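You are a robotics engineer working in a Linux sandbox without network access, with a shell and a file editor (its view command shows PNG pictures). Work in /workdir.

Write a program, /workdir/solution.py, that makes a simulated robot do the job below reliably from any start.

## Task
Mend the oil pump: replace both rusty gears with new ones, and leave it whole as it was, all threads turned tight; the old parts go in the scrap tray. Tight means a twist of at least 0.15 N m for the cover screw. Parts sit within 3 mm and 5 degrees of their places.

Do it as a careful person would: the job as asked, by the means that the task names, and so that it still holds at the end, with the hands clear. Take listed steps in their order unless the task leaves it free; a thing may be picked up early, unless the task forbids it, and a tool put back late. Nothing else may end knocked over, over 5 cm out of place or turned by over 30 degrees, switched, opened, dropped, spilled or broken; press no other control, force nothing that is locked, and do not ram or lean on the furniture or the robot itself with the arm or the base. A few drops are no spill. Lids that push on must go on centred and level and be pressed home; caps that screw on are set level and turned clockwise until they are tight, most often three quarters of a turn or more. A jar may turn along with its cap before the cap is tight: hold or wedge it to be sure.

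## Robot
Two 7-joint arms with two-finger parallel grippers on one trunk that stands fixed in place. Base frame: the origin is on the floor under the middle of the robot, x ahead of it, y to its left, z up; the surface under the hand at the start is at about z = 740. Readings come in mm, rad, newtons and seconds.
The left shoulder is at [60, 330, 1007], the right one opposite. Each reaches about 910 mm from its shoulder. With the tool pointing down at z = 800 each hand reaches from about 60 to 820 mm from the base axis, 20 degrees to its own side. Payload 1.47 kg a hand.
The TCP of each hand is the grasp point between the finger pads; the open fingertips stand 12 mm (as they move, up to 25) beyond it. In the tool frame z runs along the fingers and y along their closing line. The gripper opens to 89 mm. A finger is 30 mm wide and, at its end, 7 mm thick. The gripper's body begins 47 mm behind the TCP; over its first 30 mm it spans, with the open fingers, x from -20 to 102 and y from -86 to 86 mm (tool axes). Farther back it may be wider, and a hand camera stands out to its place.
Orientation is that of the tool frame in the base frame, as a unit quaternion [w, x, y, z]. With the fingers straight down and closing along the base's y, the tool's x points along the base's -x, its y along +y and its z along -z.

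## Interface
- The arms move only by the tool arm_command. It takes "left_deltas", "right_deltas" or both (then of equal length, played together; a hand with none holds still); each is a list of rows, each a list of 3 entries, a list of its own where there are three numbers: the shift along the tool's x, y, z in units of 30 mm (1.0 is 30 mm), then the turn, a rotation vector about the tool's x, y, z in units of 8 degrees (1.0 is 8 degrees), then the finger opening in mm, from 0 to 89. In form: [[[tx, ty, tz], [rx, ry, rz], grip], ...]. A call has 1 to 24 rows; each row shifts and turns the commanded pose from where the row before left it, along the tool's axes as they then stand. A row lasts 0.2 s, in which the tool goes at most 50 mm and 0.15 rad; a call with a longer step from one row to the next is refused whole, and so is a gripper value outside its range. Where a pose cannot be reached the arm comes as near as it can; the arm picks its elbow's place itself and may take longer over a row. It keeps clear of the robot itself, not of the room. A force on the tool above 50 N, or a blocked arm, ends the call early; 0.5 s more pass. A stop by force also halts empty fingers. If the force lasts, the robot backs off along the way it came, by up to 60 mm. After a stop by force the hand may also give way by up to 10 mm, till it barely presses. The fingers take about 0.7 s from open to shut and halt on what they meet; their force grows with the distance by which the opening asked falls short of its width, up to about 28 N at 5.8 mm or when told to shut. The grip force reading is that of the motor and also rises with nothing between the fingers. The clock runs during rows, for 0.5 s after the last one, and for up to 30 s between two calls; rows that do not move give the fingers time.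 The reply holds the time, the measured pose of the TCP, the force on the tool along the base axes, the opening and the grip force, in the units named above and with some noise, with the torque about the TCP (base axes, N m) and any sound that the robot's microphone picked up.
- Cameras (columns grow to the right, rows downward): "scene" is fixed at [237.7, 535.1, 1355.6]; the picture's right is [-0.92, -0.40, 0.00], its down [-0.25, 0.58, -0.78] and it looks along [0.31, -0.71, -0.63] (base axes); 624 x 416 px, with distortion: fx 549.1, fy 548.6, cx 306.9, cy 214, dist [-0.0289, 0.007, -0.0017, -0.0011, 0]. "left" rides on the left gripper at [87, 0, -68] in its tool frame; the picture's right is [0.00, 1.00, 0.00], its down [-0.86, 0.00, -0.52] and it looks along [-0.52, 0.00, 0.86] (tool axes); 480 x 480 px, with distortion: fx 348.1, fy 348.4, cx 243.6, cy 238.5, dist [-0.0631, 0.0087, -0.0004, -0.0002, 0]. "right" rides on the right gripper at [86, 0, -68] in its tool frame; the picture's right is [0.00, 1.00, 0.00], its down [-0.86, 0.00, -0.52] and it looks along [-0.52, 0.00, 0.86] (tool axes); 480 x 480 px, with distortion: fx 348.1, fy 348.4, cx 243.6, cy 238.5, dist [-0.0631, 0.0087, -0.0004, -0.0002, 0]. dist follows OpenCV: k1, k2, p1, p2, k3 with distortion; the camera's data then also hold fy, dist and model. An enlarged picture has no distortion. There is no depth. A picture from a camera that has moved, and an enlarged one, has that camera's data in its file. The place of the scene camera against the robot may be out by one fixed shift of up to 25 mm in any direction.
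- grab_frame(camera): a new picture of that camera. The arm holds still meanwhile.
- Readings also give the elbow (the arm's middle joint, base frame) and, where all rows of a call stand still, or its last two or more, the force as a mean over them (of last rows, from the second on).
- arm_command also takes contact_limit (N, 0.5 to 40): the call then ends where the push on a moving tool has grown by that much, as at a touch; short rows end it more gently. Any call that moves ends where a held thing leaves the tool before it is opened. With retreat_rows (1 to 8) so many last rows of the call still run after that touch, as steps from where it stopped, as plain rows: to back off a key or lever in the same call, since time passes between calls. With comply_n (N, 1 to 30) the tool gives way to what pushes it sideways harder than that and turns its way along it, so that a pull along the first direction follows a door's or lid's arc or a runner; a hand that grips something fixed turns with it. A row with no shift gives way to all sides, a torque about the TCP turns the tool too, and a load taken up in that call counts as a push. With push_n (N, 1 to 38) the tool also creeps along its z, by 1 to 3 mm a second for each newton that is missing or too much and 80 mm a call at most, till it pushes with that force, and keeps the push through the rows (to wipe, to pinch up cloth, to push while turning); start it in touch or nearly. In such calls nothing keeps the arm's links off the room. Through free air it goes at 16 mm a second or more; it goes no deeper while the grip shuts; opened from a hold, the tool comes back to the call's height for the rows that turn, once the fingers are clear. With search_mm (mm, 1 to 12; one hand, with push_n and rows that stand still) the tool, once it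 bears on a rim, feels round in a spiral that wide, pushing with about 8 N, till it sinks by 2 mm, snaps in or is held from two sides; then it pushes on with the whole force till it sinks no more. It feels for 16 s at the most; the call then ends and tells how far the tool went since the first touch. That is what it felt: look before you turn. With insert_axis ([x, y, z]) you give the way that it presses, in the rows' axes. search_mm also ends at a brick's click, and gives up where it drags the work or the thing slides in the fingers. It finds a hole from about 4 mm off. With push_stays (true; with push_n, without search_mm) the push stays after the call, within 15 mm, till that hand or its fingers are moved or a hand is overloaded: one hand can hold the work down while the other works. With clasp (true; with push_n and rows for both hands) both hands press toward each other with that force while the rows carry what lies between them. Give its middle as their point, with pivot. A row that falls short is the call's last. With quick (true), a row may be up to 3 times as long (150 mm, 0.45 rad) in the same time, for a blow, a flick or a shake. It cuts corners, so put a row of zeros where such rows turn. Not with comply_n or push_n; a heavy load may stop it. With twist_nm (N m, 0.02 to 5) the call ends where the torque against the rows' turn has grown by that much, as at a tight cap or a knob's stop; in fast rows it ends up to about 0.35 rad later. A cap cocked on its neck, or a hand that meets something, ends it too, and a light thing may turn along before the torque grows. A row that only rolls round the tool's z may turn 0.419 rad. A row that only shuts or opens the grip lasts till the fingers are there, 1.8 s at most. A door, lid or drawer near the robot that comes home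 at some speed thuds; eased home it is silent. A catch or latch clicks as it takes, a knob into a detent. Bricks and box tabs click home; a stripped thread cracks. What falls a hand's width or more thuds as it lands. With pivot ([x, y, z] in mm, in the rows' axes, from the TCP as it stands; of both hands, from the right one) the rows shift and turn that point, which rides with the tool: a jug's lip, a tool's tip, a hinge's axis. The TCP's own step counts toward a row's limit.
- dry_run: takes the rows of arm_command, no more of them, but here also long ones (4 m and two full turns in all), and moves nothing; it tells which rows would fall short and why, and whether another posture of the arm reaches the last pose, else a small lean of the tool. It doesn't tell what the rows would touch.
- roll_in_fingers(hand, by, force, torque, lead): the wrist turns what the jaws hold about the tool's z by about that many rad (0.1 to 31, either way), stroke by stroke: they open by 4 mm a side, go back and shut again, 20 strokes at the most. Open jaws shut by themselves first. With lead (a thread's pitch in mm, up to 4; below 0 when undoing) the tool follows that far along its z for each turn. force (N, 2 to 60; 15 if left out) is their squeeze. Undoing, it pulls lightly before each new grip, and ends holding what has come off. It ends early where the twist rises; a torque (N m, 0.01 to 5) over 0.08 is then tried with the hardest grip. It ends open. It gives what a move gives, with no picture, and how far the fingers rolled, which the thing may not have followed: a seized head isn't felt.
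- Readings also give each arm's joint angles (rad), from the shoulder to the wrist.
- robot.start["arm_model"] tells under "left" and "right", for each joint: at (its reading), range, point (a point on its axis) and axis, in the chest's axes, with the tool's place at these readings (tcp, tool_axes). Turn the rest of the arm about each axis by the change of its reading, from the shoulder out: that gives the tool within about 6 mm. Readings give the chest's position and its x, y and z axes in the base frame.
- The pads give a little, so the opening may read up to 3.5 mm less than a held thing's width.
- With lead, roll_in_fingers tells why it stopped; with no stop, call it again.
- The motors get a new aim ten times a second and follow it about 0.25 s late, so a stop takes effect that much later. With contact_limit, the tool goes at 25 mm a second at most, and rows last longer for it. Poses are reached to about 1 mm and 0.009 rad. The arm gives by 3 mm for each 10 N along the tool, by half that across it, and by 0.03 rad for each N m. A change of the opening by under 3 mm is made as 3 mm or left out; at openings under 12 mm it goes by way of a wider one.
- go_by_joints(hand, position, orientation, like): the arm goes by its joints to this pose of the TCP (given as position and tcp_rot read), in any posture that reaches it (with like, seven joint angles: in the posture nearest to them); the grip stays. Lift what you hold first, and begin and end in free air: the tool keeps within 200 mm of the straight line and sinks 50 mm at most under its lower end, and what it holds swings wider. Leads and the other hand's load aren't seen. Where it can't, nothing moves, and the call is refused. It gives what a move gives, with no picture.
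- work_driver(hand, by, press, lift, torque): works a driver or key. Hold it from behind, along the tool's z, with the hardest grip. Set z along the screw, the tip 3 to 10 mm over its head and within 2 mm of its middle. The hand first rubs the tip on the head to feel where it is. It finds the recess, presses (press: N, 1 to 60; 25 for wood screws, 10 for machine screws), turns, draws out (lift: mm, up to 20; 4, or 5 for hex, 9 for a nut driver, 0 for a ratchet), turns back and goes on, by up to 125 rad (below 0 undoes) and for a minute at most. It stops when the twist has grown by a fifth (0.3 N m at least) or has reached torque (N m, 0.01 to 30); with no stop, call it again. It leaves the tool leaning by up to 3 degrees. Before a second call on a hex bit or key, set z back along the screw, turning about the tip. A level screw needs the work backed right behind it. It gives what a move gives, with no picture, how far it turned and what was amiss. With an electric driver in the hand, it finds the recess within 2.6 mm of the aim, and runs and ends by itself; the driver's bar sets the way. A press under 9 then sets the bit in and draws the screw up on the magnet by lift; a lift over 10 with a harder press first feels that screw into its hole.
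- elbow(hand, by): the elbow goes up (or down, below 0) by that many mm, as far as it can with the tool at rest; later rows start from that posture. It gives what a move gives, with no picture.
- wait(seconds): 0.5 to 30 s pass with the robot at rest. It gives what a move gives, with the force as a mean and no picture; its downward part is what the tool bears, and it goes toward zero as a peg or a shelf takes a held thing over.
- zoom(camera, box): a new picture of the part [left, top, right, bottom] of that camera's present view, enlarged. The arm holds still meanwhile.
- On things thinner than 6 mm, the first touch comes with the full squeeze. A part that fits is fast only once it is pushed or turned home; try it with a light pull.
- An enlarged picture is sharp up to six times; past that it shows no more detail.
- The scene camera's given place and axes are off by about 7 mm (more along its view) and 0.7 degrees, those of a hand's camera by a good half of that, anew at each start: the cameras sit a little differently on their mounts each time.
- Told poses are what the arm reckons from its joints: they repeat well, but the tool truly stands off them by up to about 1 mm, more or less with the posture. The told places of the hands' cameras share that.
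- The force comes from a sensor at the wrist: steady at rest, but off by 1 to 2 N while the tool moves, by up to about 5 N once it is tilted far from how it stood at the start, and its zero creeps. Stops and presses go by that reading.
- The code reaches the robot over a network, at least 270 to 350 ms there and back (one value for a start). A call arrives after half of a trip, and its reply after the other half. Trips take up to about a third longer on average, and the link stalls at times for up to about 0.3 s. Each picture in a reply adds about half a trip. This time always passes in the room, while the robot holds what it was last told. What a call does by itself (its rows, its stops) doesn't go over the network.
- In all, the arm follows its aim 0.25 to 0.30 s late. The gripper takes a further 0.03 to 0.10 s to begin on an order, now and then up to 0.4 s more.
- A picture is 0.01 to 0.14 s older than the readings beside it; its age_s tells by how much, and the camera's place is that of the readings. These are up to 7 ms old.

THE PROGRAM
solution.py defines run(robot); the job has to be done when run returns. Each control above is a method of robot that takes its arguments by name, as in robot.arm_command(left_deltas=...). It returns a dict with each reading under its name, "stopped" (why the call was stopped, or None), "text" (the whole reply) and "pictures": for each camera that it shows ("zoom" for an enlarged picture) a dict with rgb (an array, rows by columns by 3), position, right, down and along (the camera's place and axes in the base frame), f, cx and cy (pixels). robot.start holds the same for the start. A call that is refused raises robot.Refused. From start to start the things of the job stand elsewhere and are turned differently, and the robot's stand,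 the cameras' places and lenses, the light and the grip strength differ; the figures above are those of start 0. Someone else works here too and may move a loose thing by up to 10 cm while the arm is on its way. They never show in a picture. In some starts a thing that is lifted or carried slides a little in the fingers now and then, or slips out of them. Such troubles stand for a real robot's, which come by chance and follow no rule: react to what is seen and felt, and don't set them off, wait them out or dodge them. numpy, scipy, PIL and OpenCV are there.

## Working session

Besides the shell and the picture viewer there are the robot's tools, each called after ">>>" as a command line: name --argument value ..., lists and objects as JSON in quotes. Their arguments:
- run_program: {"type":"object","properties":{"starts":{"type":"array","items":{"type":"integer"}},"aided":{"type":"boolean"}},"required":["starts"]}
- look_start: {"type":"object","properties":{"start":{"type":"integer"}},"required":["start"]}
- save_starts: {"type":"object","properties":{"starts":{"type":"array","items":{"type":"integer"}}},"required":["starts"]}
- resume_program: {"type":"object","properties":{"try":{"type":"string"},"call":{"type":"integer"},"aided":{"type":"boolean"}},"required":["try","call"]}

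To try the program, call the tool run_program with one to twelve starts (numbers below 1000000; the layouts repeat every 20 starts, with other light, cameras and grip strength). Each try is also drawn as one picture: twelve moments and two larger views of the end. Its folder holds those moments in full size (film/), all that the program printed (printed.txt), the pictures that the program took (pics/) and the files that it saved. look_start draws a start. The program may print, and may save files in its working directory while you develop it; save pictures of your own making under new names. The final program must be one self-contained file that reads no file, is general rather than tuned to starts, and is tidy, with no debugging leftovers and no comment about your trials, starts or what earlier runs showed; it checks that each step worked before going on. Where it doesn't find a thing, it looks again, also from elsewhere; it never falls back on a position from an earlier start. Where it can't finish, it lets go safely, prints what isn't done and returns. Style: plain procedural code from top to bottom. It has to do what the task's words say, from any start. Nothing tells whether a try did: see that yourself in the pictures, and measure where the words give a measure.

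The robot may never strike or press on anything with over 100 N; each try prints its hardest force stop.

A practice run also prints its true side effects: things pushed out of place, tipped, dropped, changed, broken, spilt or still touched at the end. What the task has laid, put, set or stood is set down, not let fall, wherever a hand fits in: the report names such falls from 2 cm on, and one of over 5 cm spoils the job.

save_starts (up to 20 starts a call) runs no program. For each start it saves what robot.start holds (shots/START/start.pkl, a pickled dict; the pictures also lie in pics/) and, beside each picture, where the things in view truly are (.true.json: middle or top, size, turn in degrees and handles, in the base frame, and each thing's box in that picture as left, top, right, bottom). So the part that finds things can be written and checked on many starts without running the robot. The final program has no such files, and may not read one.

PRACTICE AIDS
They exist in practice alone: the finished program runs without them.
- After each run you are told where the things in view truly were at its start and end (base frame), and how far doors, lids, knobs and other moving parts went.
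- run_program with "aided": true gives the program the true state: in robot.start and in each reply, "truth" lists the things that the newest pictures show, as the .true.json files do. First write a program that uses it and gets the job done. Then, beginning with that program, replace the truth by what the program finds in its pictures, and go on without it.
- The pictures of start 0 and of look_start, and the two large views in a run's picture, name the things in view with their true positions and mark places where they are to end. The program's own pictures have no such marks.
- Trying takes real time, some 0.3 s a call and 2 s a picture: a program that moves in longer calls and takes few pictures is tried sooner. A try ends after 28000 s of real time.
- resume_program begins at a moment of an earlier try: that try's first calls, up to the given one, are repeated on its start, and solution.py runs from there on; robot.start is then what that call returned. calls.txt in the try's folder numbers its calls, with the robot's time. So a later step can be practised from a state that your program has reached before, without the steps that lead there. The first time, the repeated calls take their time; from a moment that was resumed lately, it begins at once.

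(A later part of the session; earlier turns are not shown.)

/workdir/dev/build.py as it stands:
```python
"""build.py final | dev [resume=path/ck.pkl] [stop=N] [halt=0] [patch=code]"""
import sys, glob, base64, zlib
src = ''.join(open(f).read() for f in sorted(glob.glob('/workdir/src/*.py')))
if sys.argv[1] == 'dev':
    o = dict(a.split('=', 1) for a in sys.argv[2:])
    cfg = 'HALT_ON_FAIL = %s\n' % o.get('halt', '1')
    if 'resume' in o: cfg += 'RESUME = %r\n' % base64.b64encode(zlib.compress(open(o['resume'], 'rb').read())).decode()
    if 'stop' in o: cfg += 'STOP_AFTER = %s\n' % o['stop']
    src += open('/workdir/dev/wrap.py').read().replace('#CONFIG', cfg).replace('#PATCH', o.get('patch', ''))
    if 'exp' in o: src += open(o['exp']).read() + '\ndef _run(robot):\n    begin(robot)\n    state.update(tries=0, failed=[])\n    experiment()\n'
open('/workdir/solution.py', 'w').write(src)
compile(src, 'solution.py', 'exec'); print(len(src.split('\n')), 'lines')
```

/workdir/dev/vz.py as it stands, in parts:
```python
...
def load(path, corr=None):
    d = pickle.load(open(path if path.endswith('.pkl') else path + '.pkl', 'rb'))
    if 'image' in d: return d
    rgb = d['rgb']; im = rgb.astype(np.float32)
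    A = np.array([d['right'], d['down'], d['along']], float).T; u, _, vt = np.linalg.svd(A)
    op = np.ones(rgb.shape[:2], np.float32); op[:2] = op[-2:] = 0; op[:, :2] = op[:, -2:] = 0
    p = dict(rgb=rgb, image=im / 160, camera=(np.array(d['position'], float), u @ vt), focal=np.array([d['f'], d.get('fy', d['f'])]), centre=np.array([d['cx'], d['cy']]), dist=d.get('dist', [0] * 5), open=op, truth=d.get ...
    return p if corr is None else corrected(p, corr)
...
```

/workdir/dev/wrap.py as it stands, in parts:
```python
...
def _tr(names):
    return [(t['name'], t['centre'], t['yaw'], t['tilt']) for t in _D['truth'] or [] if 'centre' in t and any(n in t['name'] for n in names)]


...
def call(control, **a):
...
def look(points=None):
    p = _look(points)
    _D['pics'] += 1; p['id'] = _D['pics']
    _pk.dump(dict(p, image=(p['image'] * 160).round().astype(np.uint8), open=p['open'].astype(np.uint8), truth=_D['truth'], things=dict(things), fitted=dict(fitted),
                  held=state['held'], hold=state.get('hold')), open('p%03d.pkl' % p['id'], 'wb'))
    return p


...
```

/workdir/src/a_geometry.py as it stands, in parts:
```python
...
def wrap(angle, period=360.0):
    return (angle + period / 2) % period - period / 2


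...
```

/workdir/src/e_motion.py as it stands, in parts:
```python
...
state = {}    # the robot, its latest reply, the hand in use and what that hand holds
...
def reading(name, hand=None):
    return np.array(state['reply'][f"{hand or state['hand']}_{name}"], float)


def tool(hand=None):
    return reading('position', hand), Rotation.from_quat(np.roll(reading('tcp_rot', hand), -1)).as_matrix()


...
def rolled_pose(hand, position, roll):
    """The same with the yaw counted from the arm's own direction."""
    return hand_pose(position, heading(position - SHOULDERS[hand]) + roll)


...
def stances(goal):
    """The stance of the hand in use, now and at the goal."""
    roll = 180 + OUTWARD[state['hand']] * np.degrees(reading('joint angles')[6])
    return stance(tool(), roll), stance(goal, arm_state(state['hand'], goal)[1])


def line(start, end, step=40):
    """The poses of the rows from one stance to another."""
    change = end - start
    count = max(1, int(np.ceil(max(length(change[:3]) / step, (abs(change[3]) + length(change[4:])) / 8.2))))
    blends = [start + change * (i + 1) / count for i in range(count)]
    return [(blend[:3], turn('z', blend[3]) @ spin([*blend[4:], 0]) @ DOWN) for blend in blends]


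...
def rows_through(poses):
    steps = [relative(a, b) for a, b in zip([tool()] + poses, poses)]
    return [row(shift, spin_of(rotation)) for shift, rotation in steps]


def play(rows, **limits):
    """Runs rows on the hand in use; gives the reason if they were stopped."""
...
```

```bash
cd /workdir && sed -n '/== step 8/,$p' runs/020_start10/printed.txt | grep -v "measure_pump\|  HEAD" | grep -v "truth.*pump" | cut -c1-190 | head -90
```

```text
 101.8 #52 == step 8 take_key () real 153
 108.6 #55    measure_loose key KEY pic [17] share 0.74 [443.8, -378.4, 742.6] yaw -113.6 tilt 0.0 n   0.0s
 108.6 #55         truth [('key block', [443.0, -379.0, 760.0], -114.0, 0), ('hex key', [443.0, -379.0, 788.0], -114.0, 0)]
 116.5 #58    take key by right opening 40 w 15.5 lean 0 hold [ 0.5 -0.  69.2]
 116.5 #58 == step 9 undo_screw (-1,) real 176
 125.3 #63    measure_hold  KEY pic [18, 19] share 0.85 [599.5, -75.2, 850.2] yaw 85.4 tilt 0.4 n [-0.16, -0.47, 2.58, 0.59, -0.31, 0.01]  0.3s
 125.3 #63         truth [('cover screw', [600.0, -76.0, 806.0], -90.0, 0), ('hex key', [600.0, -75.0, 895.0], 85.0, 1)]
 125.3 #63    sight_screw rise 0.0 roll 35 hold [ 0.3 -0.5 71.8]
 131.6 #65    press_home key calls 2 off [ 0.1  0.1 -1.2] tip [ 0.2  0.4 -1.2] lean 0.0 F [0.1 0.4 2. ]
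 139.1 #67    next_bite True [599.5 -75.7 891.1] F [ 0.5 -1.2  5.1] T -0.01
 146.7 #69    next_bite True [599.2 -75.6 892.2] F [ 0.3 -0.2  5.3] T 0.00
 154.2 #71    next_bite True [599.6 -75.8 892.9] F [ 1.3 -0.2  5.8] T 0.01
 161.7 #73    next_bite True [599.1 -75.7 893.7] F [ 0.7 -0.1  5.1] T 0.01
 169.1 #75    next_bite True [599.4 -75.7 894.5] F [ 1.1 -0.3  4.5] T 0.01
 176.7 #77    next_bite True [599.7 -75.8 895.5] F [ 1.6 -0.7  5.1] T 0.01
 184.1 #79    next_bite True [599.2 -75.6 896.3] F [ 1.4 -0.3  5.5] T -0.01
 191.6 #81    next_bite True [599.5 -75.6 897.2] F [-0.6 -0.3  6. ] T 0.00
 199.1 #83    next_bite True [599.5 -75.5 898. ] F [-0.1  0.   4.5] T -0.01
 206.6 #85    next_bite True [599.4 -75.7 897.4] F [ 0.9 -0.4  4.7] T -0.04
 207.9 #86    STOP stopped in row 3 (right hand): the torque grew by the amount asked; the commanded pose is now the measured one
 210.1 #88    unwind from -0.64 roll 54.7 w 25.9 to 0.00 roll 27.7 calls 2
 215.5 #93    measure_hold  KEY pic [20, 21] share 0.82 [600.2, -74.9, 855.2] yaw 84.9 tilt 0.5 n [-1.42, 0.48, -0.94, -0.4, 0.45, 0.22]  0.4s
 215.5 #93         truth [('cover screw', [600.0, -76.0, 814.0], 144.0, 0), ('hex key', [600.0, -74.0, 900.0], 85.0, 1)]
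 215.5 #93    sight_screw rise 7.5 roll 31 hold [-1.1  0.  70.8]
 222.1 #95    press_home key calls 2 off [-0.4  0.4 -1. ] tip [-0.2  0.8 -1. ] lean 0.0 F [0.1 0.7 3.5]
 223.4 #96    STOP stopped in row 3 (right hand): the torque grew by the amount asked; the commanded pose is now the measured one
 225.5 #98    unwind from -0.79 roll 53.8 w 25.2 to -0.02 roll 31.7 calls 2
 230.8 #103    measure_hold  KEY pic [22, 23] share 0.83 [600.1, -76.9, 854.8] yaw 85.0 tilt 0.1 n [-0.12, -0.05, -0.74, 0.03, -0.25, 0.0]  0.4s
 230.8 #103         truth [('cover screw', [600.0, -75.0, 814.0], 144.0, 0), ('hex key', [600.0, -77.0, 900.0], 85.0, 0)]
 230.8 #103    sight_screw rise 7.5 roll 90 hold [-1.2 -0.  70.1]
 237.2 #105    press_home key calls 2 off [-0.2  0.8 -1.3] tip [ 0.1  0.4 -1.3] lean 0.0 F [-0.7  0.6  2.2]
 238.6 #106    STOP stopped in row 3 (right hand): the torque grew by the amount asked; the commanded pose is now the measured one
 240.8 #108    unwind from -0.76 roll 114.9 w 25.9 to 0.00 roll 90.4 calls 2
 245.8 #113    measure_hold  KEY pic [24, 25] share 0.84 [600.1, -74.3, 854.5] yaw 84.7 tilt 0.5 n [-1.75, 0.14, -0.33, -0.12, -0.44, -0.0]  0.4s
 245.8 #113         truth [('cover screw', [600.0, -75.0, 814.0], 144.0, 0), ('hex key', [600.0, -75.0, 900.0], 85.0, 0)]
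 245.8 #113    sight_screw rise 7.5 roll 90 hold [-3.   0.1 69.8]
 252.2 #115    press_home key calls 2 off [ 0.   0.2 -1. ] tip [ 0.1  0.5 -1. ] lean 0.0 F [-0.4  0.4  2.6]
 253.6 #116    STOP stopped in row 3 (right hand): the torque grew by the amount asked; the commanded pose is now the measured one
 255.6 #118    unwind from -0.70 roll 115.8 w 26.3 to 0.01 roll 86.9 calls 2
 263.6 #122    measure_hold  KEY pic [26] share 0.68 [442.1, -379.9, 796.4] yaw -113.8 tilt 0.4 n [-1.68, 0.04, -0.44, -0.04, 0.36, -0.08]  0.2s
 263.6 #122         truth [('key block', [443.0, -378.0, 760.0], -114.0, 0), ('hex key', [442.0, -381.0, 842.0], -114.0, 1)]
 263.6 #122    measure_loose key block KEY_BLOCK pic [26] share 0.82 [442.8, -378.1, 736.9] yaw -113.7 tilt 0.0 n   0.0s
 263.6 #122         truth [('key block', [443.0, -378.0, 760.0], -114.0, 0), ('hex key', [442.0, -381.0, 842.0], -114.0, 1)]
 270.4 #124    press_home key calls 2 off [-0.   0.4 -2.2] tip [ 0.3 -0.  -2.2] lean 0.2 F [-0.3  0.1 -0.1]
 275.2 #128    measure_loose key KEY pic [27] share 0.77 [443.4, -378.1, 742.5] yaw -113.6 tilt 0.0 n   0.0s
 275.2 #128         truth [('key block', [443.0, -378.0, 760.0], -114.0, 0), ('hex key', [443.0, -378.0, 788.0], -114.0, 0)]
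 282.4 #131    take key by right opening 40 w 15.5 lean 0 hold [ 0.3 -0.  69. ]
 291.5 #136    measure_hold  KEY pic [28, 29] share 0.86 [601.8, -76.5, 850.7] yaw 85.1 tilt 0.5 n [-0.41, -0.61, 2.73, 0.71, -0.35, 0.03]  0.4s
 291.5 #136         truth [('cover screw', [600.0, -76.0, 814.0], 144.0, 0), ('hex key', [601.0, -76.0, 895.0], 85.0, 1)]
 291.5 #136    sight_screw rise 7.5 roll 90 hold [-0.1 -0.6 71.7]
 297.5 #138    press_home key calls 2 off [ 0.7  0.3 -0.9] tip [ 0.5  0.5 -0.9] lean 0.0 F [-2.7  1.   3.5]
 298.9 #139    STOP stopped in row 3 (right hand): the torque grew by the amount asked; the commanded pose is now the measured one
 301.1 #141    unwind from -0.78 roll 118.0 w 28.1 to 0.01 roll 86.8 calls 2
 306.2 #146    measure_hold  KEY pic [30, 31] share 0.86 [599.6, -73.1, 853.7] yaw 85.1 tilt 0.7 n [-3.37, 0.65, 0.28, -0.55, -0.38, 0.2]  0.4s
 306.2 #146         truth [('cover screw', [600.0, -76.0, 814.0], 144.0, 0), ('hex key', [600.0, -73.0, 898.0], 85.0, 0)]
 306.2 #146    sight_screw rise 7.6 roll 90 hold [-3.5  0.  72. ]
 312.5 #148    press_home key calls 2 off [-0.1  0.8 -1.1] tip [-0.2  0.6 -1.1] lean 0.0 F [-0.6  0.   3.5]
 313.9 #149    STOP stopped in row 3 (right hand): the torque grew by the amount asked; the commanded pose is now the measured one
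 315.9 #151    unwind from -0.72 roll 115.3 w 25.9 to 0.01 roll 86.3 calls 2
 324.1 #155    measure_hold  KEY pic [32] share 0.70 [442.3, -380.1, 795.7] yaw -113.6 tilt 0.4 n [-2.04, 0.12, -0.24, -0.12, 0.38, -0.1]  0.2s
 324.1 #155         truth [('key block', [442.0, -379.0, 760.0], -114.0, 0), ('hex key', [442.0, -381.0, 841.0], -114.0, 1)]
 324.1 #155    measure_loose key block KEY_BLOCK pic [32] share 0.84 [442.1, -378.7, 736.4] yaw -113.7 tilt 0.0 n   0.0s
 324.1 #155         truth [('key block', [442.0, -379.0, 760.0], -114.0, 0), ('hex key', [442.0, -381.0, 841.0], -114.0, 1)]
 331.0 #157    press_home key calls 2 off [ 0.6  0.8 -2.6] tip [ 0.5  1.  -2.6] lean 0.3 F [ 0.   0.2 -0.1]
 335.6 #161    measure_loose key KEY pic [33] share 0.80 [442.8, -377.9, 742.6] yaw -113.6 tilt 0.0 n   0.0s
 335.6 #161         truth [('key block', [442.0, -378.0, 760.0], -114.0, 0), ('hex key', [442.0, -378.0, 788.0], -114.0, 0)]
 345.0 #166    take key by right opening 40 w 15.5 lean 0 hold [ 0.4 -0.  70.3]
 354.1 #171    measure_hold  KEY pic [34, 35] share 0.87 [601.7, -76.7, 850.7] yaw 85.1 tilt 0.3 n [0.07, -0.33, 2.59, 0.15, -0.16, 0.45]  0.4s
 354.1 #171         truth [('cover screw', [600.0, -76.0, 814.0], 144.0, 0), ('hex key', [602.0, -77.0, 895.0], 85.0, 0)]
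 354.1 #171    sight_screw rise 7.5 roll 30 hold [ 0.4 -0.3 72.9]
 360.1 #173    press_home key calls 2 off [-0.3  0.8 -1. ] tip [-0.   0.8 -1. ] lean 0.0 F [-0.2  0.4  2.9]
 361.6 #174    STOP stopped in row 3 (right hand): the torque grew by the amount asked; the commanded pose is now the measured one
 363.7 #176    unwind from -0.65 roll 54.3 w 25.9 to 0.02 roll 25.4 calls 2
 368.9 #181    measure_hold  KEY pic [36, 37] share 0.85 [600.1, -75.4, 855.5] yaw 84.7 tilt 0.2 n [-1.22, 0.32, -0.39, -0.26, -0.05, 0.12]  0.3s
 368.9 #181         truth [('cover screw', [600.0, -75.0, 814.0], 143.0, 0), ('hex key', [600.0, -75.0, 900.0], 85.0, 0)]
 368.9 #181    sight_screw rise 7.5 roll 89 hold [-0.8 -0.  72.5]
 375.1 #183    press_home key calls 2 off [-0.   0.5 -1. ] tip [ 0.1  0.4 -1. ] lean 0.0 F [-0.2  0.6  1.7]
 376.4 #184    STOP stopped in row 3 (right hand): the torque grew by the amount asked; the commanded pose is now the measured one
 378.5 #186    unwind from -0.63 roll 114.7 w 25.9 to 0.01 roll 87.5 calls 2
Setback: the screw does not come out.
 383.5 #191    measure_hold  KEY pic [38, 39] share 0.87 [600.3, -73.5, 854.3] yaw 85.2 tilt 0.4 n [-2.42, -0.02, 0.28, -0.0, -0.22, 0.04]  0.3s
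 383.5 #191         truth [('cover screw', [600.0, -76.0, 814.0], 144.0, 0), ('hex key', [600.0, -73.0, 899.0], 85.0, 0)]
 383.5 #191    sight_screw rise 7.6 roll 90 hold [-3.2 -0.  72.8]
 389.8 #193    press_home key calls 2 off [-0.1  0.3 -1.3] tip [-0.1  0.3 -1.3] lean 0.0 F [-0.6  0.1  3.3]
 391.1 #194    STOP stopped in row 3 (right hand): the torque grew by the amount asked; the commanded pose is now the measured one
 393.4 #196    unwind from -0.52 roll 117.2 w 27.7 to 0.00 roll 91.8 calls 2
 401.2 #200    measure_hold  KEY pic [40] share 0.45 [440.0, -379.9, 796.8] yaw -112.9 tilt 0.3 n [-2.34, -0.04, -1.78, -0.07, 0.36, -1.01]  0.2s
 401.2 #200         truth [('key block', [442.0, -378.0, 760.0], -114.0, 0), ('hex key', [437.0, -388.0, 839.0], -114.0, 3)]
 401.2 #200    measure_loose key block KEY_BLOCK pic [40] share 0.83 [442.0, -378.3, 736.7] yaw -113.7 tilt 0.0 n   0.0s
 401.2 #200         truth [('key block', [442.0, -378.0, 760.0], -114.0, 0), ('hex key', [437.0, -388.0, 839.0], -114.0, 3)]
```

```bash
cd /workdir
for s in 1 4 7 10; do echo "--- $s"; grep -A1 "camera_error\|match_gear\|discover\|match_key" runs/020_start$s/printed.txt | grep -v "^--" | sed 's/\[(0, .*//' | cut -c1-210 | head -26; done
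```

```text
--- 1
   0.0 #0    discover pump PUMP_SHUT pic [None, None] share 0.59 [601.9, 77.8, 737.0] yaw -89.9 tilt 0.0 n   1.9s
   0.0 #0 == step 1 calibrate (False,) real 2
  29.3 #14    camera_error  PUMP_SHUT pic [1, 2, 3, 4] share 0.77 [600.0, 80.5, 737.0] yaw -90.4 tilt 0.0 n [-1.9, 2.78, -0.52, 4.52, -4.78, 6.89, 0.11, -0.16, 0.07]  0.5s
  29.3 #14         truth [('wear plate', [600.0, 80.0, 799.0], -90.0, 0), ('pump cover', [600.0, 80.0, 817.0], -90.0, 0)]
  66.6 #34    camera_error  PUMP_SHUT pic [7, 8, 9, 10] share 0.72 [601.0, 80.3, 737.0] yaw -90.3 tilt 0.0 n [0.97, -0.25, 0.14, 1.38, -1.35, 6.94, -0.1, -0.22, 0.4]  0.5s
  66.6 #34         truth [('wear plate', [600.0, 80.0, 799.0], -90.0, 0), ('pump cover', [600.0, 80.0, 817.0], -90.0, 0)]
  74.7 #40    discover tray TRAY pic [11, 12] share 0.69 [590.0, 286.3, 735.8] yaw -74.9 tilt 0.0 n   2.2s
  74.7 #40         truth [('scrap tray', [589.0, 287.0, 755.0], -75.0, 0), ('cover screw', [600.0, 124.0, 806.0], -90.0, 0)]
  74.7 #40    discover gear block GEAR_BLOCK pic [5, 6] share 0.84 [589.8, -94.6, 736.6] yaw -90.4 tilt 0.0 n   1.0s
  74.7 #40         truth [('new gear', [698.0, -70.0, 764.0], 180.0, 0), ('hex key', [452.0, -98.0, 788.0], -96.0, 0)]
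  74.7 #40    discover key block KEY_BLOCK pic [6] share 0.79 [452.4, -96.8, 735.3] yaw -96.5 tilt 0.0 n   0.8s
  74.7 #40         truth [('hex key', [452.0, -98.0, 788.0], -96.0, 0), ('new gear', [516.0, 70.0, 764.0], -173.0, 0)]
  74.7 #40    discover leaflet LEAFLET pic [5, 11, 12] share 0.79 [804.9, 73.1, 739.3] yaw -3.3 tilt 0.0 n   2.5s
  74.7 #40         truth [('new gear', [698.0, -70.0, 764.0], 180.0, 0), ('wear plate', [600.0, 80.0, 799.0], -90.0, 0)]
  74.7 #40    match_key  KEY pic [6] share 0.78 [451.9, -97.3, 742.8] yaw -96.4 tilt 0.0 n   0.1s
  74.7 #40         truth [('hex key', [452.0, -98.0, 788.0], -96.0, 0), ('new gear', [516.0, 70.0, 764.0], -173.0, 0)]
  88.5 #46    match_gear  GEAR pic [13, 14] share 0.82 [516.9, 70.4, 761.5] yaw 42.6 tilt 0.1 n  
  88.5 #46         truth [('new gear', [516.0, 70.0, 764.0], -173.0, 0), ('wear plate', [600.0, 80.0, 799.0], -90.0, 0)]
 106.2 #53    match_gear  GEAR pic [15, 16] share 0.79 [698.4, -69.4, 761.4] yaw 35.3 tilt 0.2 n  
 106.2 #53         truth [('new gear', [698.0, -70.0, 764.0], 180.0, 0), ('gear block', [590.0, -95.0, 755.0], -90.0, 0)]
 139.4 #71    match_gear  GEAR pic [19, 20] share 0.80 [426.1, 134.8, 760.9] yaw 29.5 tilt 0.3 n  
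 139.4 #71         truth [('new gear', [426.0, 134.0, 764.0], -150.0, 0), ('new gear', [516.0, 70.0, 764.0], -173.0, 0)]
--- 4
   0.0 #0    discover pump PUMP_SHUT pic [None, None] share 0.53 [541.5, 76.9, 732.9] yaw -89.5 tilt 0.0 n   1.6s
   0.0 #0 == step 1 calibrate (False,) real 2
  27.4 #14    camera_error  PUMP_SHUT pic [1, 2, 3, 4] share 0.76 [550.1, 79.6, 732.9] yaw -90.2 tilt 0.0 n [8.56, 2.72, -0.7, 2.54, -0.11, 5.25, -0.81, -0.04, 0.55]  0.6s
  27.4 #14         truth [('wear plate', [550.0, 80.0, 799.0], -90.0, 0), ('pump cover', [550.0, 80.0, 817.0], -90.0, 0)]
  66.0 #34    camera_error  PUMP_SHUT pic [7, 8, 9, 10] share 0.73 [550.1, 80.1, 732.9] yaw -90.5 tilt 0.0 n [-0.05, 0.51, -0.27, 4.62, -1.76, 11.71, 0.27, -0.34, 0.54]  0.5s
  66.0 #34         truth [('wear plate', [550.0, 80.0, 799.0], -90.0, 0), ('pump cover', [550.0, 80.0, 817.0], -90.0, 0)]
  74.0 #40    discover tray TRAY pic [11, 12] share 0.18 [1057.0, 388.7, 733.3] yaw 179.8 tilt 0.0 n   1.6s
  74.0 #40         truth [('cover screw', [550.0, 124.0, 806.0], -90.0, 0), ('wear plate', [550.0, 80.0, 799.0], -90.0, 0)]
  74.0 #40    discover gear block GEAR_BLOCK pic [5, 6, 12] share 0.74 [608.8, -92.5, 732.2] yaw -89.4 tilt 0.0 n   1.5s
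  74.0 #40         truth [('new gear', [526.0, -76.0, 757.0], -91.0, 90), ('cover screw', [550.0, 36.0, 806.0], -90.0, 0)]
  74.0 #40    discover key block KEY_BLOCK pic [6] share 0.82 [409.1, -63.3, 732.5] yaw -102.6 tilt 0.0 n   1.0s
  74.0 #40         truth [('key block', [409.0, -63.0, 760.0], -102.0, 0), ('hex key', [409.0, -63.0, 788.0], -102.0, 0)]
  74.0 #40    discover leaflet LEAFLET pic [5, 6] share 0.76 [789.0, -104.4, 736.2] yaw -3.3 tilt 0.0 n   3.9s
  74.0 #40         truth [('new gear', [526.0, -76.0, 757.0], -91.0, 90), ('cover screw', [550.0, 36.0, 806.0], -90.0, 0)]
  74.0 #40    match_key  KEY pic [6] share 0.67 [405.4, -67.7, 749.9] yaw -102.1 tilt 0.0 n   0.1s
  74.0 #40         truth [('key block', [409.0, -63.0, 760.0], -102.0, 0), ('hex key', [409.0, -63.0, 788.0], -102.0, 0)]
  90.5 #47    discover tray TRAY pic [11, 12] share 0.18 [1056.8, 356.0, 733.2] yaw 179.4 tilt 0.0 n   1.5s
  90.5 #47         truth [('silver bearing shell', [572.0, 490.0, 760.0], 180.0, 0), ('shell board', [550.0, 525.0, 751.0], -180.0, 0)]
 103.1 #54    discover tray TRAY pic [11, 12, 15, 16] share 0.63 [467.3, 258.4, 734.6] yaw -119.7 tilt 0.0 n   1.7s
 103.1 #54         truth [('scrap tray', [467.0, 259.0, 755.0], -119.0, 0), ('cover screw', [550.0, 124.0, 806.0], -90.0, 0)]
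 114.2 #60    match_gear  GEAR pic [17, 18] share 0.37 [524.6, -79.0, 756.4] yaw -84.5 tilt 92.5 n  [(2, 0.25), (45, 0.28), (92, 0.37), (121, 0.3), (178, 0.26), (92, 0.36)] 1.9s
 114.2 #60         truth [('new gear', [526.0, -76.0, 757.0], -91.0, 90), ('gear block', [609.0, -91.0, 755.0], -89.0, 0)]
 125.3 #66    match_gear  GEAR pic [19, 20] share 0.41 [452.0, 42.0, 763.6] yaw 41.8 tilt 0.1 n  
 125.3 #66         truth [('new gear', [453.0, 45.0, 764.0], -66.0, 0), ('cover screw', [550.0, 36.0, 806.0], -90.0, 0)]
 143.2 #73    match_gear  GEAR pic [21, 22] share 0.15 [741.3, -253.4, 757.9] yaw -68.2 tilt 86.0 n  
 143.2 #73         truth [('gear block', [609.0, -91.0, 755.0], -89.0, 0), ('new gear', [526.0, -76.0, 757.0], -91.0, 90)]
--- 7
   0.0 #0    discover pump PUMP_SHUT pic [None, None] share 0.67 [596.8, -20.8, 737.4] yaw -90.2 tilt 0.0 n   1.2s
   0.0 #0 == step 1 calibrate (False,) real 1
  30.3 #14    camera_error  PUMP_SHUT pic [1, 2, 3, 4] share 0.68 [599.5, -20.2, 737.4] yaw -90.1 tilt 0.0 n [2.66, 0.6, 0.09, -0.44, -0.82, -0.12, -0.15, 0.14, 0.12]  0.5s
  30.3 #14         truth [('wear plate', [600.0, -20.0, 799.0], -90.0, 0), ('pump cover', [600.0, -20.0, 817.0], -90.0, 0)]
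  69.3 #34    camera_error  PUMP_SHUT pic [7, 8, 9, 10] share 0.73 [599.4, -20.1, 737.4] yaw -90.4 tilt 0.0 n [-0.12, 0.1, -0.35, 0.84, 1.59, 3.33, -0.17, -0.09, 0.22]  0.5s
  69.3 #34         truth [('wear plate', [600.0, -20.0, 799.0], -90.0, 0), ('pump cover', [600.0, -20.0, 817.0], -90.0, 0)]
  78.2 #40    discover tray TRAY pic [5, 6] share 0.67 [498.8, 161.1, 738.3] yaw -55.1 tilt 0.0 n   1.6s
  78.2 #40         truth [('cover screw', [600.0, 24.0, 806.0], -90.0, 0), ('wear plate', [600.0, -20.0, 799.0], -90.0, 0)]
  78.2 #40    discover gear block GEAR_BLOCK pic [6, 11, 12] share 0.75 [575.2, -225.3, 736.4] yaw -115.0 tilt 0.0 n   1.3s
  78.2 #40         truth [('gear block', [576.0, -225.0, 755.0], -115.0, 0), ('new gear', [634.0, -312.0, 757.0], 85.0, 90)]
  78.2 #40    discover key block KEY_BLOCK pic [12] share 0.80 [436.1, -229.1, 736.2] yaw -85.9 tilt 0.0 n   0.5s
  78.2 #40         truth [('key block', [437.0, -229.0, 760.0], -86.0, 0), ('hex key', [437.0, -229.0, 788.0], -86.0, 0)]
  78.2 #40    discover leaflet LEAFLET pic [11, 12] share 0.82 [786.0, -167.6, 739.6] yaw -4.3 tilt 0.0 n   1.6s
  78.2 #40         truth [('new gear', [683.0, -144.0, 764.0], -164.0, 0), ('new gear', [634.0, -312.0, 757.0], 85.0, 90)]
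  78.2 #40    match_key  KEY pic [12] share 0.78 [435.7, -229.0, 743.9] yaw -86.0 tilt 0.0 n   0.1s
  78.2 #40         truth [('key block', [437.0, -229.0, 760.0], -86.0, 0), ('hex key', [437.0, -229.0, 788.0], -86.0, 0)]
  92.3 #46    match_gear  GEAR pic [13, 14] share 0.80 [633.6, -311.7, 755.1] yaw 86.6 tilt 90.9 n  [(1, 0.36), (44, 0.31), (91, 0.8), (126, 0.38), (178, 0.33), (90, 0.41)] 1.7s
  92.3 #46         truth [('new gear', [634.0, -312.0, 757.0], 85.0, 90), ('gear block', [576.0, -225.0, 755.0], -115.0, 0)]
 104.0 #52    match_gear  GEAR pic [15, 16] share 0.76 [682.5, -143.8, 761.7] yaw 15.6 tilt 0.0 n  
 104.0 #52         truth [('new gear', [683.0, -144.0, 764.0], -164.0, 0), ('cover screw', [600.0, -64.0, 806.0], -90.0, 0)]
 143.8 #70    match_gear  GEAR pic [19, 20] share 0.75 [422.5, -74.4, 758.8] yaw 53.7 tilt 44.1 n  [(2, 0.29), (44, 0.75), (90, 0.34), (133, 0.56), (179, 0.25), (89, 0.26)] 1.9s
 143.8 #70         truth [('new gear', [423.0, -74.0, 761.0], 147.0, 44), ('key block', [437.0, -229.0, 760.0], -86.0, 0)]
 182.0 #89    match_gear  GEAR pic [23, 24] share 0.84 [422.6, -75.0, 762.1] yaw 47.4 tilt 0.1 n  
 182.0 #89         truth [('new gear', [423.0, -75.0, 764.0], 156.0, 0), ('key block', [437.0, -229.0, 760.0], -86.0, 0)]
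--- 10
   0.0 #0    discover pump PUMP_SHUT pic [None, None] share 0.45 [595.7, -123.1, 737.7] yaw -90.1 tilt 0.0 n   1.3s
   0.0 #0 == step 1 calibrate (False,) real 2
  27.6 #14    camera_error  PUMP_SHUT pic [1, 2, 3, 4] share 0.73 [600.0, -119.8, 737.7] yaw -89.9 tilt 0.0 n [4.26, 3.32, 0.21, 0.83, -4.5, -0.19, 0.04, 0.13, -0.11]  0.5s
  27.6 #14         truth [('wear plate', [600.0, -120.0, 799.0], -90.0, 0), ('pump cover', [600.0, -120.0, 817.0], -90.0, 0)]
  67.8 #34    camera_error  PUMP_SHUT pic [7, 8, 9, 10] share 0.74 [600.4, -120.2, 737.7] yaw -90.1 tilt 0.0 n [0.44, -0.36, -0.14, 0.16, 4.88, 0.65, 0.22, 0.13, 0.03]  0.5s
  67.8 #34         truth [('wear plate', [600.0, -120.0, 799.0], -90.0, 0), ('pump cover', [600.0, -120.0, 817.0], -90.0, 0)]
  76.0 #40    discover tray TRAY pic [5, 6] share 0.66 [678.9, 30.9, 736.7] yaw -84.4 tilt 0.0 n   1.5s
  76.0 #40         truth [('cover screw', [600.0, -76.0, 806.0], -90.0, 0), ('wear plate', [600.0, -120.0, 799.0], -90.0, 0)]
  76.0 #40    discover gear block GEAR_BLOCK pic [6, 11, 12] share 0.85 [590.0, -295.3, 735.7] yaw -90.0 tilt 0.0 n   1.4s
  76.0 #40         truth [('gear block', [590.0, -295.0, 755.0], -90.0, 0), ('new gear', [629.0, -396.0, 764.0], -104.0, 0)]
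  76.0 #40    discover key block KEY_BLOCK pic [12] share 0.79 [443.1, -378.9, 737.4] yaw -113.8 tilt 0.0 n   0.5s
  76.0 #40         truth [('key block', [443.0, -379.0, 760.0], -114.0, 0), ('hex key', [443.0, -379.0, 788.0], -114.0, 0)]
  76.0 #40    discover leaflet LEAFLET pic [5, 6, 11] share 0.68 [819.5, -194.5, 739.3] yaw -0.9 tilt 0.0 n   2.3s
  76.0 #40         truth [('new gear', [700.0, -294.0, 764.0], -23.0, 0), ('cover screw', [600.0, -164.0, 806.0], -90.0, 0)]
  76.0 #40    match_key  KEY pic [12] share 0.76 [443.1, -379.1, 741.7] yaw -113.6 tilt 0.0 n   0.1s
  76.0 #40         truth [('key block', [443.0, -379.0, 760.0], -114.0, 0), ('hex key', [443.0, -379.0, 788.0], -114.0, 0)]
  89.9 #46    match_gear  GEAR pic [13, 14] share 0.77 [700.6, -294.2, 762.2] yaw 48.8 tilt 0.2 n  
  89.9 #46         truth [('new gear', [700.0, -294.0, 764.0], -23.0, 0), ('gear block', [590.0, -295.0, 755.0], -90.0, 0)]
 101.8 #52    match_gear  GEAR pic [15, 16] share 0.79 [629.3, -396.2, 762.1] yaw 40.2 tilt 0.1 n  
 101.8 #52         truth [('new gear', [629.0, -396.0, 764.0], -104.0, 0), ('gear block', [590.0, -295.0, 755.0], -90.0, 0)]
```

```bash
cd /workdir && tail -22 runs/020_start7/moves.txt | cut -c1-330; grep -n "== step" runs/020_start7/printed.txt
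```

```text
 161.3 #77 right arm_ rows 6  p [413.9, -80.2, 806.0] roll 166.1 lean 44.3 F [-1.1, 0.6, -1.3] T [-0.09, -0.08, -0.11] w 35.6 gf 22 |  | 
 162.7 #78 right wait rows 0 {'seconds': 0.5} p [413.8, -80.2, 805.8] roll 166.1 lean 44.2 F [-1.1, 0.5, -0.9] T [-0.1, -0.03, -0.1] w 35.6 gf 22 |  | 
 164.8 #80 right arm_ rows 1  p [412.6, -81.7, 785.9] roll 166.9 lean 44.1 F [-1.0, 0.2, -1.1] T [-0.06, -0.04, -0.07] w 35.6 gf 22 |  | 
 167.0 #81 right arm_ rows 6 {'contact_limit': 3} p [412.1, -81.2, 775.0] roll 164.2 lean 44.1 F [-1.5, 0.3, 0.4] T [-0.08, -0.13, -0.12] w 35.6 gf 22 | stopped in row 6 (right hand): the force on the tool changed by as much as was asked; the commanded pose now l | 
 168.4 #82 right arm_ rows 1  p [412.1, -81.2, 775.0] roll 164.4 lean 44.1 F [-1.2, 0.6, 0.3] T [-0.09, -0.09, -0.11] w 56.1 gf 0 |  | 
 174.3 #83 right arm_ rows 24  p [423.8, -74.6, 868.1] roll 46.5 lean 3.8 F [0.0, -0.1, 0.5] T [-0.03, 0.02, -0.02] w 80.1 gf 0 |  | 
 175.6 #84 right arm_ rows 2  p [424.4, -74.4, 872.3] roll 34.9 lean 0.4 F [0.0, 0.1, 0.3] T [-0.05, 0.03, 0.0] w 80.1 gf 0 |  | 
 177.0 #85 right wait rows 0 {'seconds': 0.5} p [424.4, -74.0, 872.2] roll 35.1 lean 0.4 F [-0.2, 0.2, 0.2] T [-0.05, -0.01, -0.01] w 80.1 gf 0 |  | 
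 180.6 #87 right arm_ rows 10  p [423.9, -73.9, 871.9] roll 110.2 lean 0.5 F [-0.6, 0.4, 0.5] T [-0.06, -0.05, -0.01] w 80.1 gf 0 |  | 
 182.0 #88 right wait rows 0 {'seconds': 0.5} p [424.4, -74.2, 871.9] roll 110.0 lean 0.3 F [-0.1, 0.2, 0.4] T [-0.06, -0.01, -0.01] w 80.1 gf 0 |  | 
 187.9 #90 right arm_ rows 11  p [435.4, -228.9, 864.1] roll 78.7 lean 0.2 F [-0.2, 0.2, 0.7] T [-0.05, -0.03, 0.0] w 40.0 gf 0 |  | 
 189.2 #91 right wait rows 0 {'seconds': 0.5} p [435.4, -228.6, 864.4] roll 78.7 lean 0.3 F [-0.1, 0.2, 0.5] T [-0.05, -0.02, 0.0] w 40.0 gf 0 |  | 
 192.7 #93 right arm_ rows 10 {'contact_limit': 4} p [436.2, -229.5, 815.3] roll 78.9 lean 0.4 F [0.0, 0.3, 0.5] T [-0.06, 0.01, 0.0] w 40.0 gf 0 |  | 
 194.3 #94 right arm_ rows 1  p [436.2, -229.4, 815.7] roll 79.4 lean 0.4 F [0.1, 0.3, 1.0] T [-0.04, 0.01, -0.01] w 15.6 gf 22 |  | 
 196.7 #95 right arm_ rows 1 {'contact_limit': 10} p [436.2, -229.4, 851.5] roll 79.4 lean 0.4 F [0.1, 0.1, 0.1] T [-0.04, 0.03, -0.02] w 15.6 gf 22 |  | 
 200.3 #96 right arm_ rows 14  p [542.4, -63.0, 935.6] roll 64.8 lean 0.6 F [0.0, 0.0, 0.0] T [-0.03, 0.01, 0.0] w 15.6 gf 22 |  | 
 201.8 #97 right arm_ rows 5  p [543.1, -60.5, 935.4] roll 64.6 lean 0.9 F [0.0, 0.5, 0.0] T [-0.09, -0.01, -0.02] w 15.6 gf 21 |  | 
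 203.1 #98 right arm_ rows 5  p [543.1, -60.6, 935.2] roll 64.6 lean 0.9 F [0.2, 0.6, 0.1] T [-0.1, 0.05, -0.01] w 15.6 gf 22 |  | 
 204.2 #99 right arm_ rows 5  p [543.2, -60.2, 934.8] roll 64.5 lean 1.0 F [0.3, 0.4, 0.3] T [-0.08, 0.05, -0.01] w 15.6 gf 22 |  | 
 205.4 #100 right arm_ rows 5  p [543.2, -58.3, 934.6] roll 64.4 lean 1.1 F [0.1, 0.5, 0.2] T [-0.09, 0.02, 0.0] w 15.6 gf 22 |  | 
 207.1 #101 right arm_ rows 5  p [543.8, -56.6, 935.0] roll 64.3 lean 1.6 F [0.0, 0.3, 0.0] T [-0.06, 0.02, -0.01] w 15.6 gf 22 |  | 
 208.9 #102 right arm_ rows 5  p [544.4, -54.5, 935.9] roll 64.0 lean 2.0 F [0.1, 0.4, 0.5] T [-0.07, 0.02, -0.01] w 15.6 gf 22 |  | 
1:   0.0 #0 == step 0 find_pump () real 0
3:   0.0 #0 == step 1 calibrate (False,) real 1
6:  38.9 #20 == step 2 calibrate (True,) real 56
9:  78.2 #40 == step 3 find_things () real 113
20:  78.2 #40 == step 4 find_new_gear ('new gear 1',) real 118
23:  92.3 #46 == step 5 find_new_gear ('new gear 2',) real 142
26: 104.0 #52 == step 6 stand_new_gear ('new gear 1',) real 161
43: 182.0 #89 == step 7 stand_new_gear ('new gear 2',) real 305
44: 182.0 #89 == step 8 take_key () real 305
48: 196.7 #95 == step 9 undo_screw (-1,) real 325
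```

```bash
cd /workdir && ls runs/020_start7/ | grep -v "^f0\|^p0\|^ck"; ls runs/020_start7/film; tail -3 runs/020_start7/calls.txt | cut -c1-600; grep "left" runs/020_start7/moves.txt | tail -4 | cut -c1-200; sed -n '/== step 8/,$p' runs/020_start7/printed.txt | cut -c1-200; python3 - <<'E'
import pickle
k,th,ft,d=pickle.load(open('/workdir/runs/020_start7/ck_end.pkl','rb'))
print(k['worker'],k['hand'],k['failed'][:1],th['pump'])
E
```

```text
calls.txt
film
film.png
moves.txt
pics
printed.txt
solution.py
00_0s.png
01_15s.png
02_35s.png
03_47s.png
04_68s.png
05_86s.png
06_104s.png
07_118s.png
08_139s.png
09_158s.png
10_188s.png
11_209s.png
100 205.4 s arm_command
101 207.1 s arm_command
102 208.9 s arm_command
  35.0 #16 left wait rows 0 {'seconds': 0.5} p [599.1, 110.2, 1090.0] roll 25.1 lean 0.2 F [0.0, 0.1, 0.2] T [-0.01, -0.01, 0.0] w 88.9 gf 0 |  | 
  37.5 #18 left arm_ rows 4  p [449.4, 109.1, 1090.7] roll 25.2 lean 0.2 F [-0.3, 0.4, -0.1] T [-0.05, -0.05, 0.0] w 88.9 gf 0 |  | 
  38.9 #19 left wait rows 0 {'seconds': 0.5} p [449.7, 109.3, 1090.4] roll 25.2 lean 0.4 F [0.1, 0.2, -0.2] T [-0.03, 0.01, 0.0] w 88.9 gf 0 |  | 
  42.3 #21 left arm_ rows 9  p [279.4, 400.8, 1079.8] roll 32.1 lean 0.3 F [-0.4, 0.7, -0.1] T [-0.09, -0.03, 0.01] w 60.1 gf 0 |  | 
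 182.0 #89 == step 8 take_key () real 305
 189.2 #92    measure_loose key KEY pic [25] share 0.93 [436.5, -229.4, 743.2] yaw -86.0 tilt 0.0 n   0.0s
 189.2 #92         truth [('key block', [437.0, -229.0, 760.0], -86.0, 0), ('hex key', [437.0, -229.0, 788.0], -86.0, 0)]
 196.7 #95    take key by right opening 40 w 15.6 lean 0 hold [ 0.2  0.  70.2]
 196.7 #95 == step 9 undo_screw (-1,) real 325
Setback: the right hand did not get to its goal (it fell short).
Setback: the right hand did not get to its goal (it fell short).
Setback: the right hand did not get to its goal (it fell short).
Setback: the right hand did not get to its goal (it fell short).
Setback: the right hand did not get to its goal (it fell short).
Setback: the right hand did not get to its goal (it fell short).
Setback: the right hand did not get to its goal (it fell short).
HALT
 208.9 #102 END real 355
right right [(array([599.6954359 ,  24.6306122 , 923.19804414]), array([[ 0.05738982, -0.99835185,  0.        ],
       [-0.99835185, -0.05738982,  0.        ],
       [ 0.        ,  0.        , -1.        ]]))] (array([599.38053787, -20.11077927, 737.39815447]), array([[-0.00738976,  0.9999727 ,  0.        ],
       [-0.9999727 , -0.00738976,  0.        ],
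       [ 0.        ,  0.        ,  1.        ]]))
```

View /workdir/runs/020_start7/film/11_209s.png

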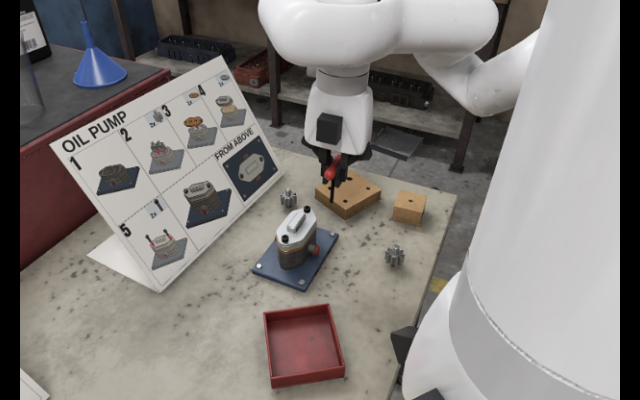

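```bash
cd /workdir && python3 - <<'E'
import pickle
d=pickle.load(open('shots/0/start.pkl','rb'))
for h in ('left','right'):
    m=d['arm_model'][h]
    print(h, m if not isinstance(m,dict) else {k:(v if k!='joints' else None) for k,v in m.items()})
    for j in (m['joints'] if isinstance(m,dict) and 'joints' in m else []): print(j)
E
cat > dev/x5.py <<'E'

def experiment():
    h = state['hand']
    def show(tag):
        print(tag, np.round(tool()[0], 1), np.round(reading('joint angles'), 2).tolist(), reading('elbow'), state['reply']['stopped'])
    show('start')
    goal = rolled_pose(h, np.array([599.7, 24.6, 925.0]), 60)
    a, b = stances(goal)
    rows = rows_through(line(a, b))
    print(state['robot'].dry_run(right_deltas=rows)['text'])
    play(rows); show('after'); print(state['reply']['text'])
    call('elbow', hand=h, by=150); show('elbow'); print(state['reply']['text'])
    a, b = stances(goal)
    play(rows_through(line(a, b))); show('again')
E
python3 dev/build.py dev resume=runs/020_start7/ck_09.pkl exp=dev/x5.py
```

```text
left {'at': [1.05645, -0.40684, -0.37821, 1.99997, -0.14608, 1.52472, -2.42671], 'range': [[-3.05433, 3.05433], [-2.02458, 2.05949], [-3.05433, 3.05433], [-0.05236, 3.15905], [-3.05433, 3.05433], [-1.65806, 3.10669], [-3.05433, 3.05433]], 'point': [[60.0, 330.0, 0.0], [60.0, 330.0, 0.0], [3.0, 430.9, 269.1], [41.9, 401.4, 288.4], [310.7, 183.7, 348.6], [310.7, 183.7, 348.6], [368.0, 134.0, 251.4]], 'axis': [[0.0, 0.0, -1.0], [0.8706, 0.492, 0.0], [0.1946, -0.3444, -0.9184], [0.6422, 0.7525, -0.1461], [-0.7551, 0.6538, 0.0479], [0.6545, 0.756, -0.0008], [0.0019, -0.0006, 1.0]], 'slides': [False, False, False, False, False, False, False], 'tcp': [367.7, 134.1, 101.6], 'tool_axes': [[-1.0, -0.0013, 0.0019], [-0.0013, 1.0, 0.0006], [-0.0019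, 0.0006, -1.0]]}
right {'at': [1.1034, -0.54699, -0.43302, 2.11743, -0.22078, 1.52943, -2.40506], 'range': [[-3.05433, 3.05433], [-2.02458, 2.05949], [-3.05433, 3.05433], [-0.05236, 3.15905], [-3.05433, 3.05433], [-1.65806, 3.10669], [-3.05433, 3.05433]], 'point': [[60.0, -330.0, 0.0], [60.0, -330.0, 0.0], [-8.7, -466.1, 250.2], [29.3, -439.7, 275.0], [296.5, -220.3, 336.7], [296.5, -220.3, 336.7], [352.9, -169.2, 239.7]], 'axis': [[0.0, 0.0, 1.0], [-0.8928, 0.4505, 0.0], [-0.2343, -0.4644, 0.8541], [-0.6489, 0.7289, 0.2183], [0.7402, 0.6711, -0.0406], [-0.6717, 0.7408, -0.0006], [0.0009, 0.0, -1.0]], 'slides': [False, False, False, False, False, False, False], 'tcp': [353.0, -169.2, 89.9], 'tool_axes': [[-1.0, 0.0001, -0.0009], [0.0001, 1.0, 0.0], [0.0009, 0.0, -1.0]]}
1597 lines
```

>>> resume_program --try "020_start7" --call 96 --aided true

```text
start 7: the program ran to its end; ended at 206 s after 5 calls; force stops 0; side effects: op key is still touched; picture: runs/021_start7/film.png
truly, at the start (base frame, mm): new gear middle [634.0, -312.0, 757.0], turned 85.0 degrees; new gear middle [683.0, -144.0, 764.0], turned -164.0 degrees; wear plate middle [600.0, -20.0, 799.0], turned -90.0 degrees; pump cover middle [600.0, -20.0, 817.0], turned -90.0 degrees; cover screw middle [600.0, 24.0, 806.0], turned -90.0 degrees; cover screw middle [600.0, -64.0, 806.0], turned -90.0 degrees; scrap tray top [500.0, 162.0, 744.0], turned -55.0 degrees; hex key middle [437.0, -229.0, 788.0], turned -86.0 degrees; key block middle [437.0, -229.0, 760.0], turned -86.0 degrees; gear block middle [576.0, -225.0, 755.0], turned -115.0 degrees; scrap tray middle [500.0, 162.0, 755.0], turned -55.0 degrees
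truly, at the end (base frame, mm): new gear middle [423.0, -75.0, 764.0], turned 156.0 degrees; new gear middle [683.0, -144.0, 764.0], turned -164.0 degrees; wear plate middle [600.0, -20.0, 799.0], turned -90.0 degrees; pump cover middle [600.0, -20.0, 817.0], turned -90.0 degrees; cover screw middle [600.0, 24.0, 806.0], turned -90.0 degrees; cover screw middle [600.0, -64.0, 806.0], turned -90.0 degrees; scrap tray top [500.0, 162.0, 744.0], turned -55.0 degrees; hex key middle [545.0, -58.0, 908.0], turned -86.0 degrees; gear block middle [576.0, -225.0, 755.0], turned -115.0 degrees; key block middle [437.0, -229.0, 760.0], turned -86.0 degrees; scrap tray middle [500.0, 162.0, 755.0], turned -55.0 degrees; leaflet middle [857.0, -44.0, 873.0], turned -94.0 degrees; rod flange nut middle [490.0, 410.0, 746.0], turned -73.0 degrees; rod flange nut middle [490.0, 470.0, 746.0], turned -90.0 degrees; copper bearing shell middle [578.0, 390.0, 760.0], turned 180.0 degrees
start [542.4 -62.9 936. ] [0.43, 1.16, 0.6, 0.37, 2.59, -1.66, -1.0] [ 307.9 -184.9 1085.1] None
right hand would fall short: row 1, 2, 3 (row 1: joint 6 at its end (1 is at the shoulder); short by 33.0 mm and 0.0 rad; another posture of the arm reaches the last pose)
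after [542.7 -61.3 935.2] [0.4, 1.12, 0.61, 0.46, 2.59, -1.62, -0.98] [ 307.9 -191.1 1095. ] None
time_s: 203.5
left_position: [280.5, 400.3, 1079.9]
left_tcp_rot: [0.0, -0.423, 0.906, 0.0]
left_ft_force: [-0.1, 0.1, 0.1]
left_wrist_torque: [0.0, -0.03, 0.01]
left_width: 60.1
left_gripper_force: 0.1
left_joint angles: [0.318, -0.932, -0.349, 2.379, -0.279, 1.663, -2.19]
left_elbow: [-130.0, 411.2, 1221.1]
right_position: [542.7, -61.3, 935.2]
right_tcp_rot: [-0.007, 0.73, -0.684, 0.003]
right_ft_force: [-0.1, 0.0, 0.2]
right_wrist_torque: [-0.03, 0.0, -0.01]
right_width: 15.6
right_gripper_force: 21.8
right_joint angles: [0.403, 1.124, 0.613, 0.456, 2.592, -1.621, -0.977]
right_elbow: [307.9, -191.1, 1095.0]
right hand out of reach, approached as far as the arm can: row 1 (row 1: joint 6 at its end (1 is at the shoulder); short by 33.0 mm and 0.0 rad)
right joints allow a turn about the tool's z of: [4.014, -2.094]
chest position: [-0.2, -0.2, 1007.0]
chest axes: [[1.0, 0.0, 0.0], [0.0, 1.0, 0.0], [0.0, 0.0, 1.0]]
elbow [542.7 -61.3 935. ] [0.4, 1.12, 0.61, 0.46, 2.59, -1.62, -0.98] [ 307.9 -191.1 1095. ] None
time_s: 204.7
left_position: [280.5, 400.3, 1079.9]
left_tcp_rot: [0.0, -0.423, 0.906, 0.001]
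left_ft_force: [-0.1, 0.4, 0.0]
left_wrist_torque: [-0.04, -0.02, 0.01]
left_width: 60.1
left_gripper_force: 0.0
left_joint angles: [0.318, -0.932, -0.349, 2.379, -0.279, 1.663, -2.19]
left_elbow: [-130.0, 411.2, 1221.1]
right_position: [542.7, -61.3, 935.0]
right_tcp_rot: [-0.007, 0.73, -0.683, 0.003]
right_ft_force: [0.1, 0.2, 0.0]
right_wrist_torque: [-0.06, 0.02, -0.01]
right_width: 15.6
right_gripper_force: 21.9
right_joint angles: [0.403, 1.124, 0.613, 0.456, 2.592, -1.621, -0.977]
right_elbow: [307.9, -191.1, 1095.0]
right hand out of reach, approached as far as the arm can: row 1
chest position: [-0.2, -0.2, 1007.0]
chest axes: [[1.0, 0.0, 0.0], [0.0, 1.0, 0.0], [0.0, 0.0, 1.0]]
again [544.  -59.4 935.2] [0.4, 1.12, 0.64, 0.46, 2.57, -1.61, -0.97] [ 307.9 -191.1 1095. ] None
 205.8 #99 END real 326
```

```bash
cd /workdir
cat > dev/x5.py <<'E'

def experiment():
    h = state['hand']
    def show(tag):
        print(tag, state['reply']['time_s'], np.round(tool()[0], 1), np.round(reading('joint angles'), 2).tolist(), reading('elbow'), state['reply']['stopped'], reading('width'))
    show('start')
    for p in ([380, -250, 1090], [280, -400, 1080]):
        goal = rolled_pose(h, np.array(p, float), 120)
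        a, b = stances(goal); b[3] = a[3] + wrap(b[3] - a[3]); 
        play(rows_through(line(a, b))); show('up')
        q = np.roll(Rotation.from_matrix(goal[1]).as_quat(), 1)
        try:
            r = call('go_by_joints', hand=h, position=goal[0].tolist(), orientation=q.tolist(), like=[0.3, -0.5, 0, 2, 0, 1.5, 1.0])
            show('joints'); print(r['text']); break
        except state['robot'].Refused as e:
            print('refused', e)
    print(_tr(['key']))
    look(); print(_tr(['key']))
E
python3 dev/build.py dev resume=runs/020_start7/ck_09.pkl exp=dev/x5.py
```

```text
1601 lines
```

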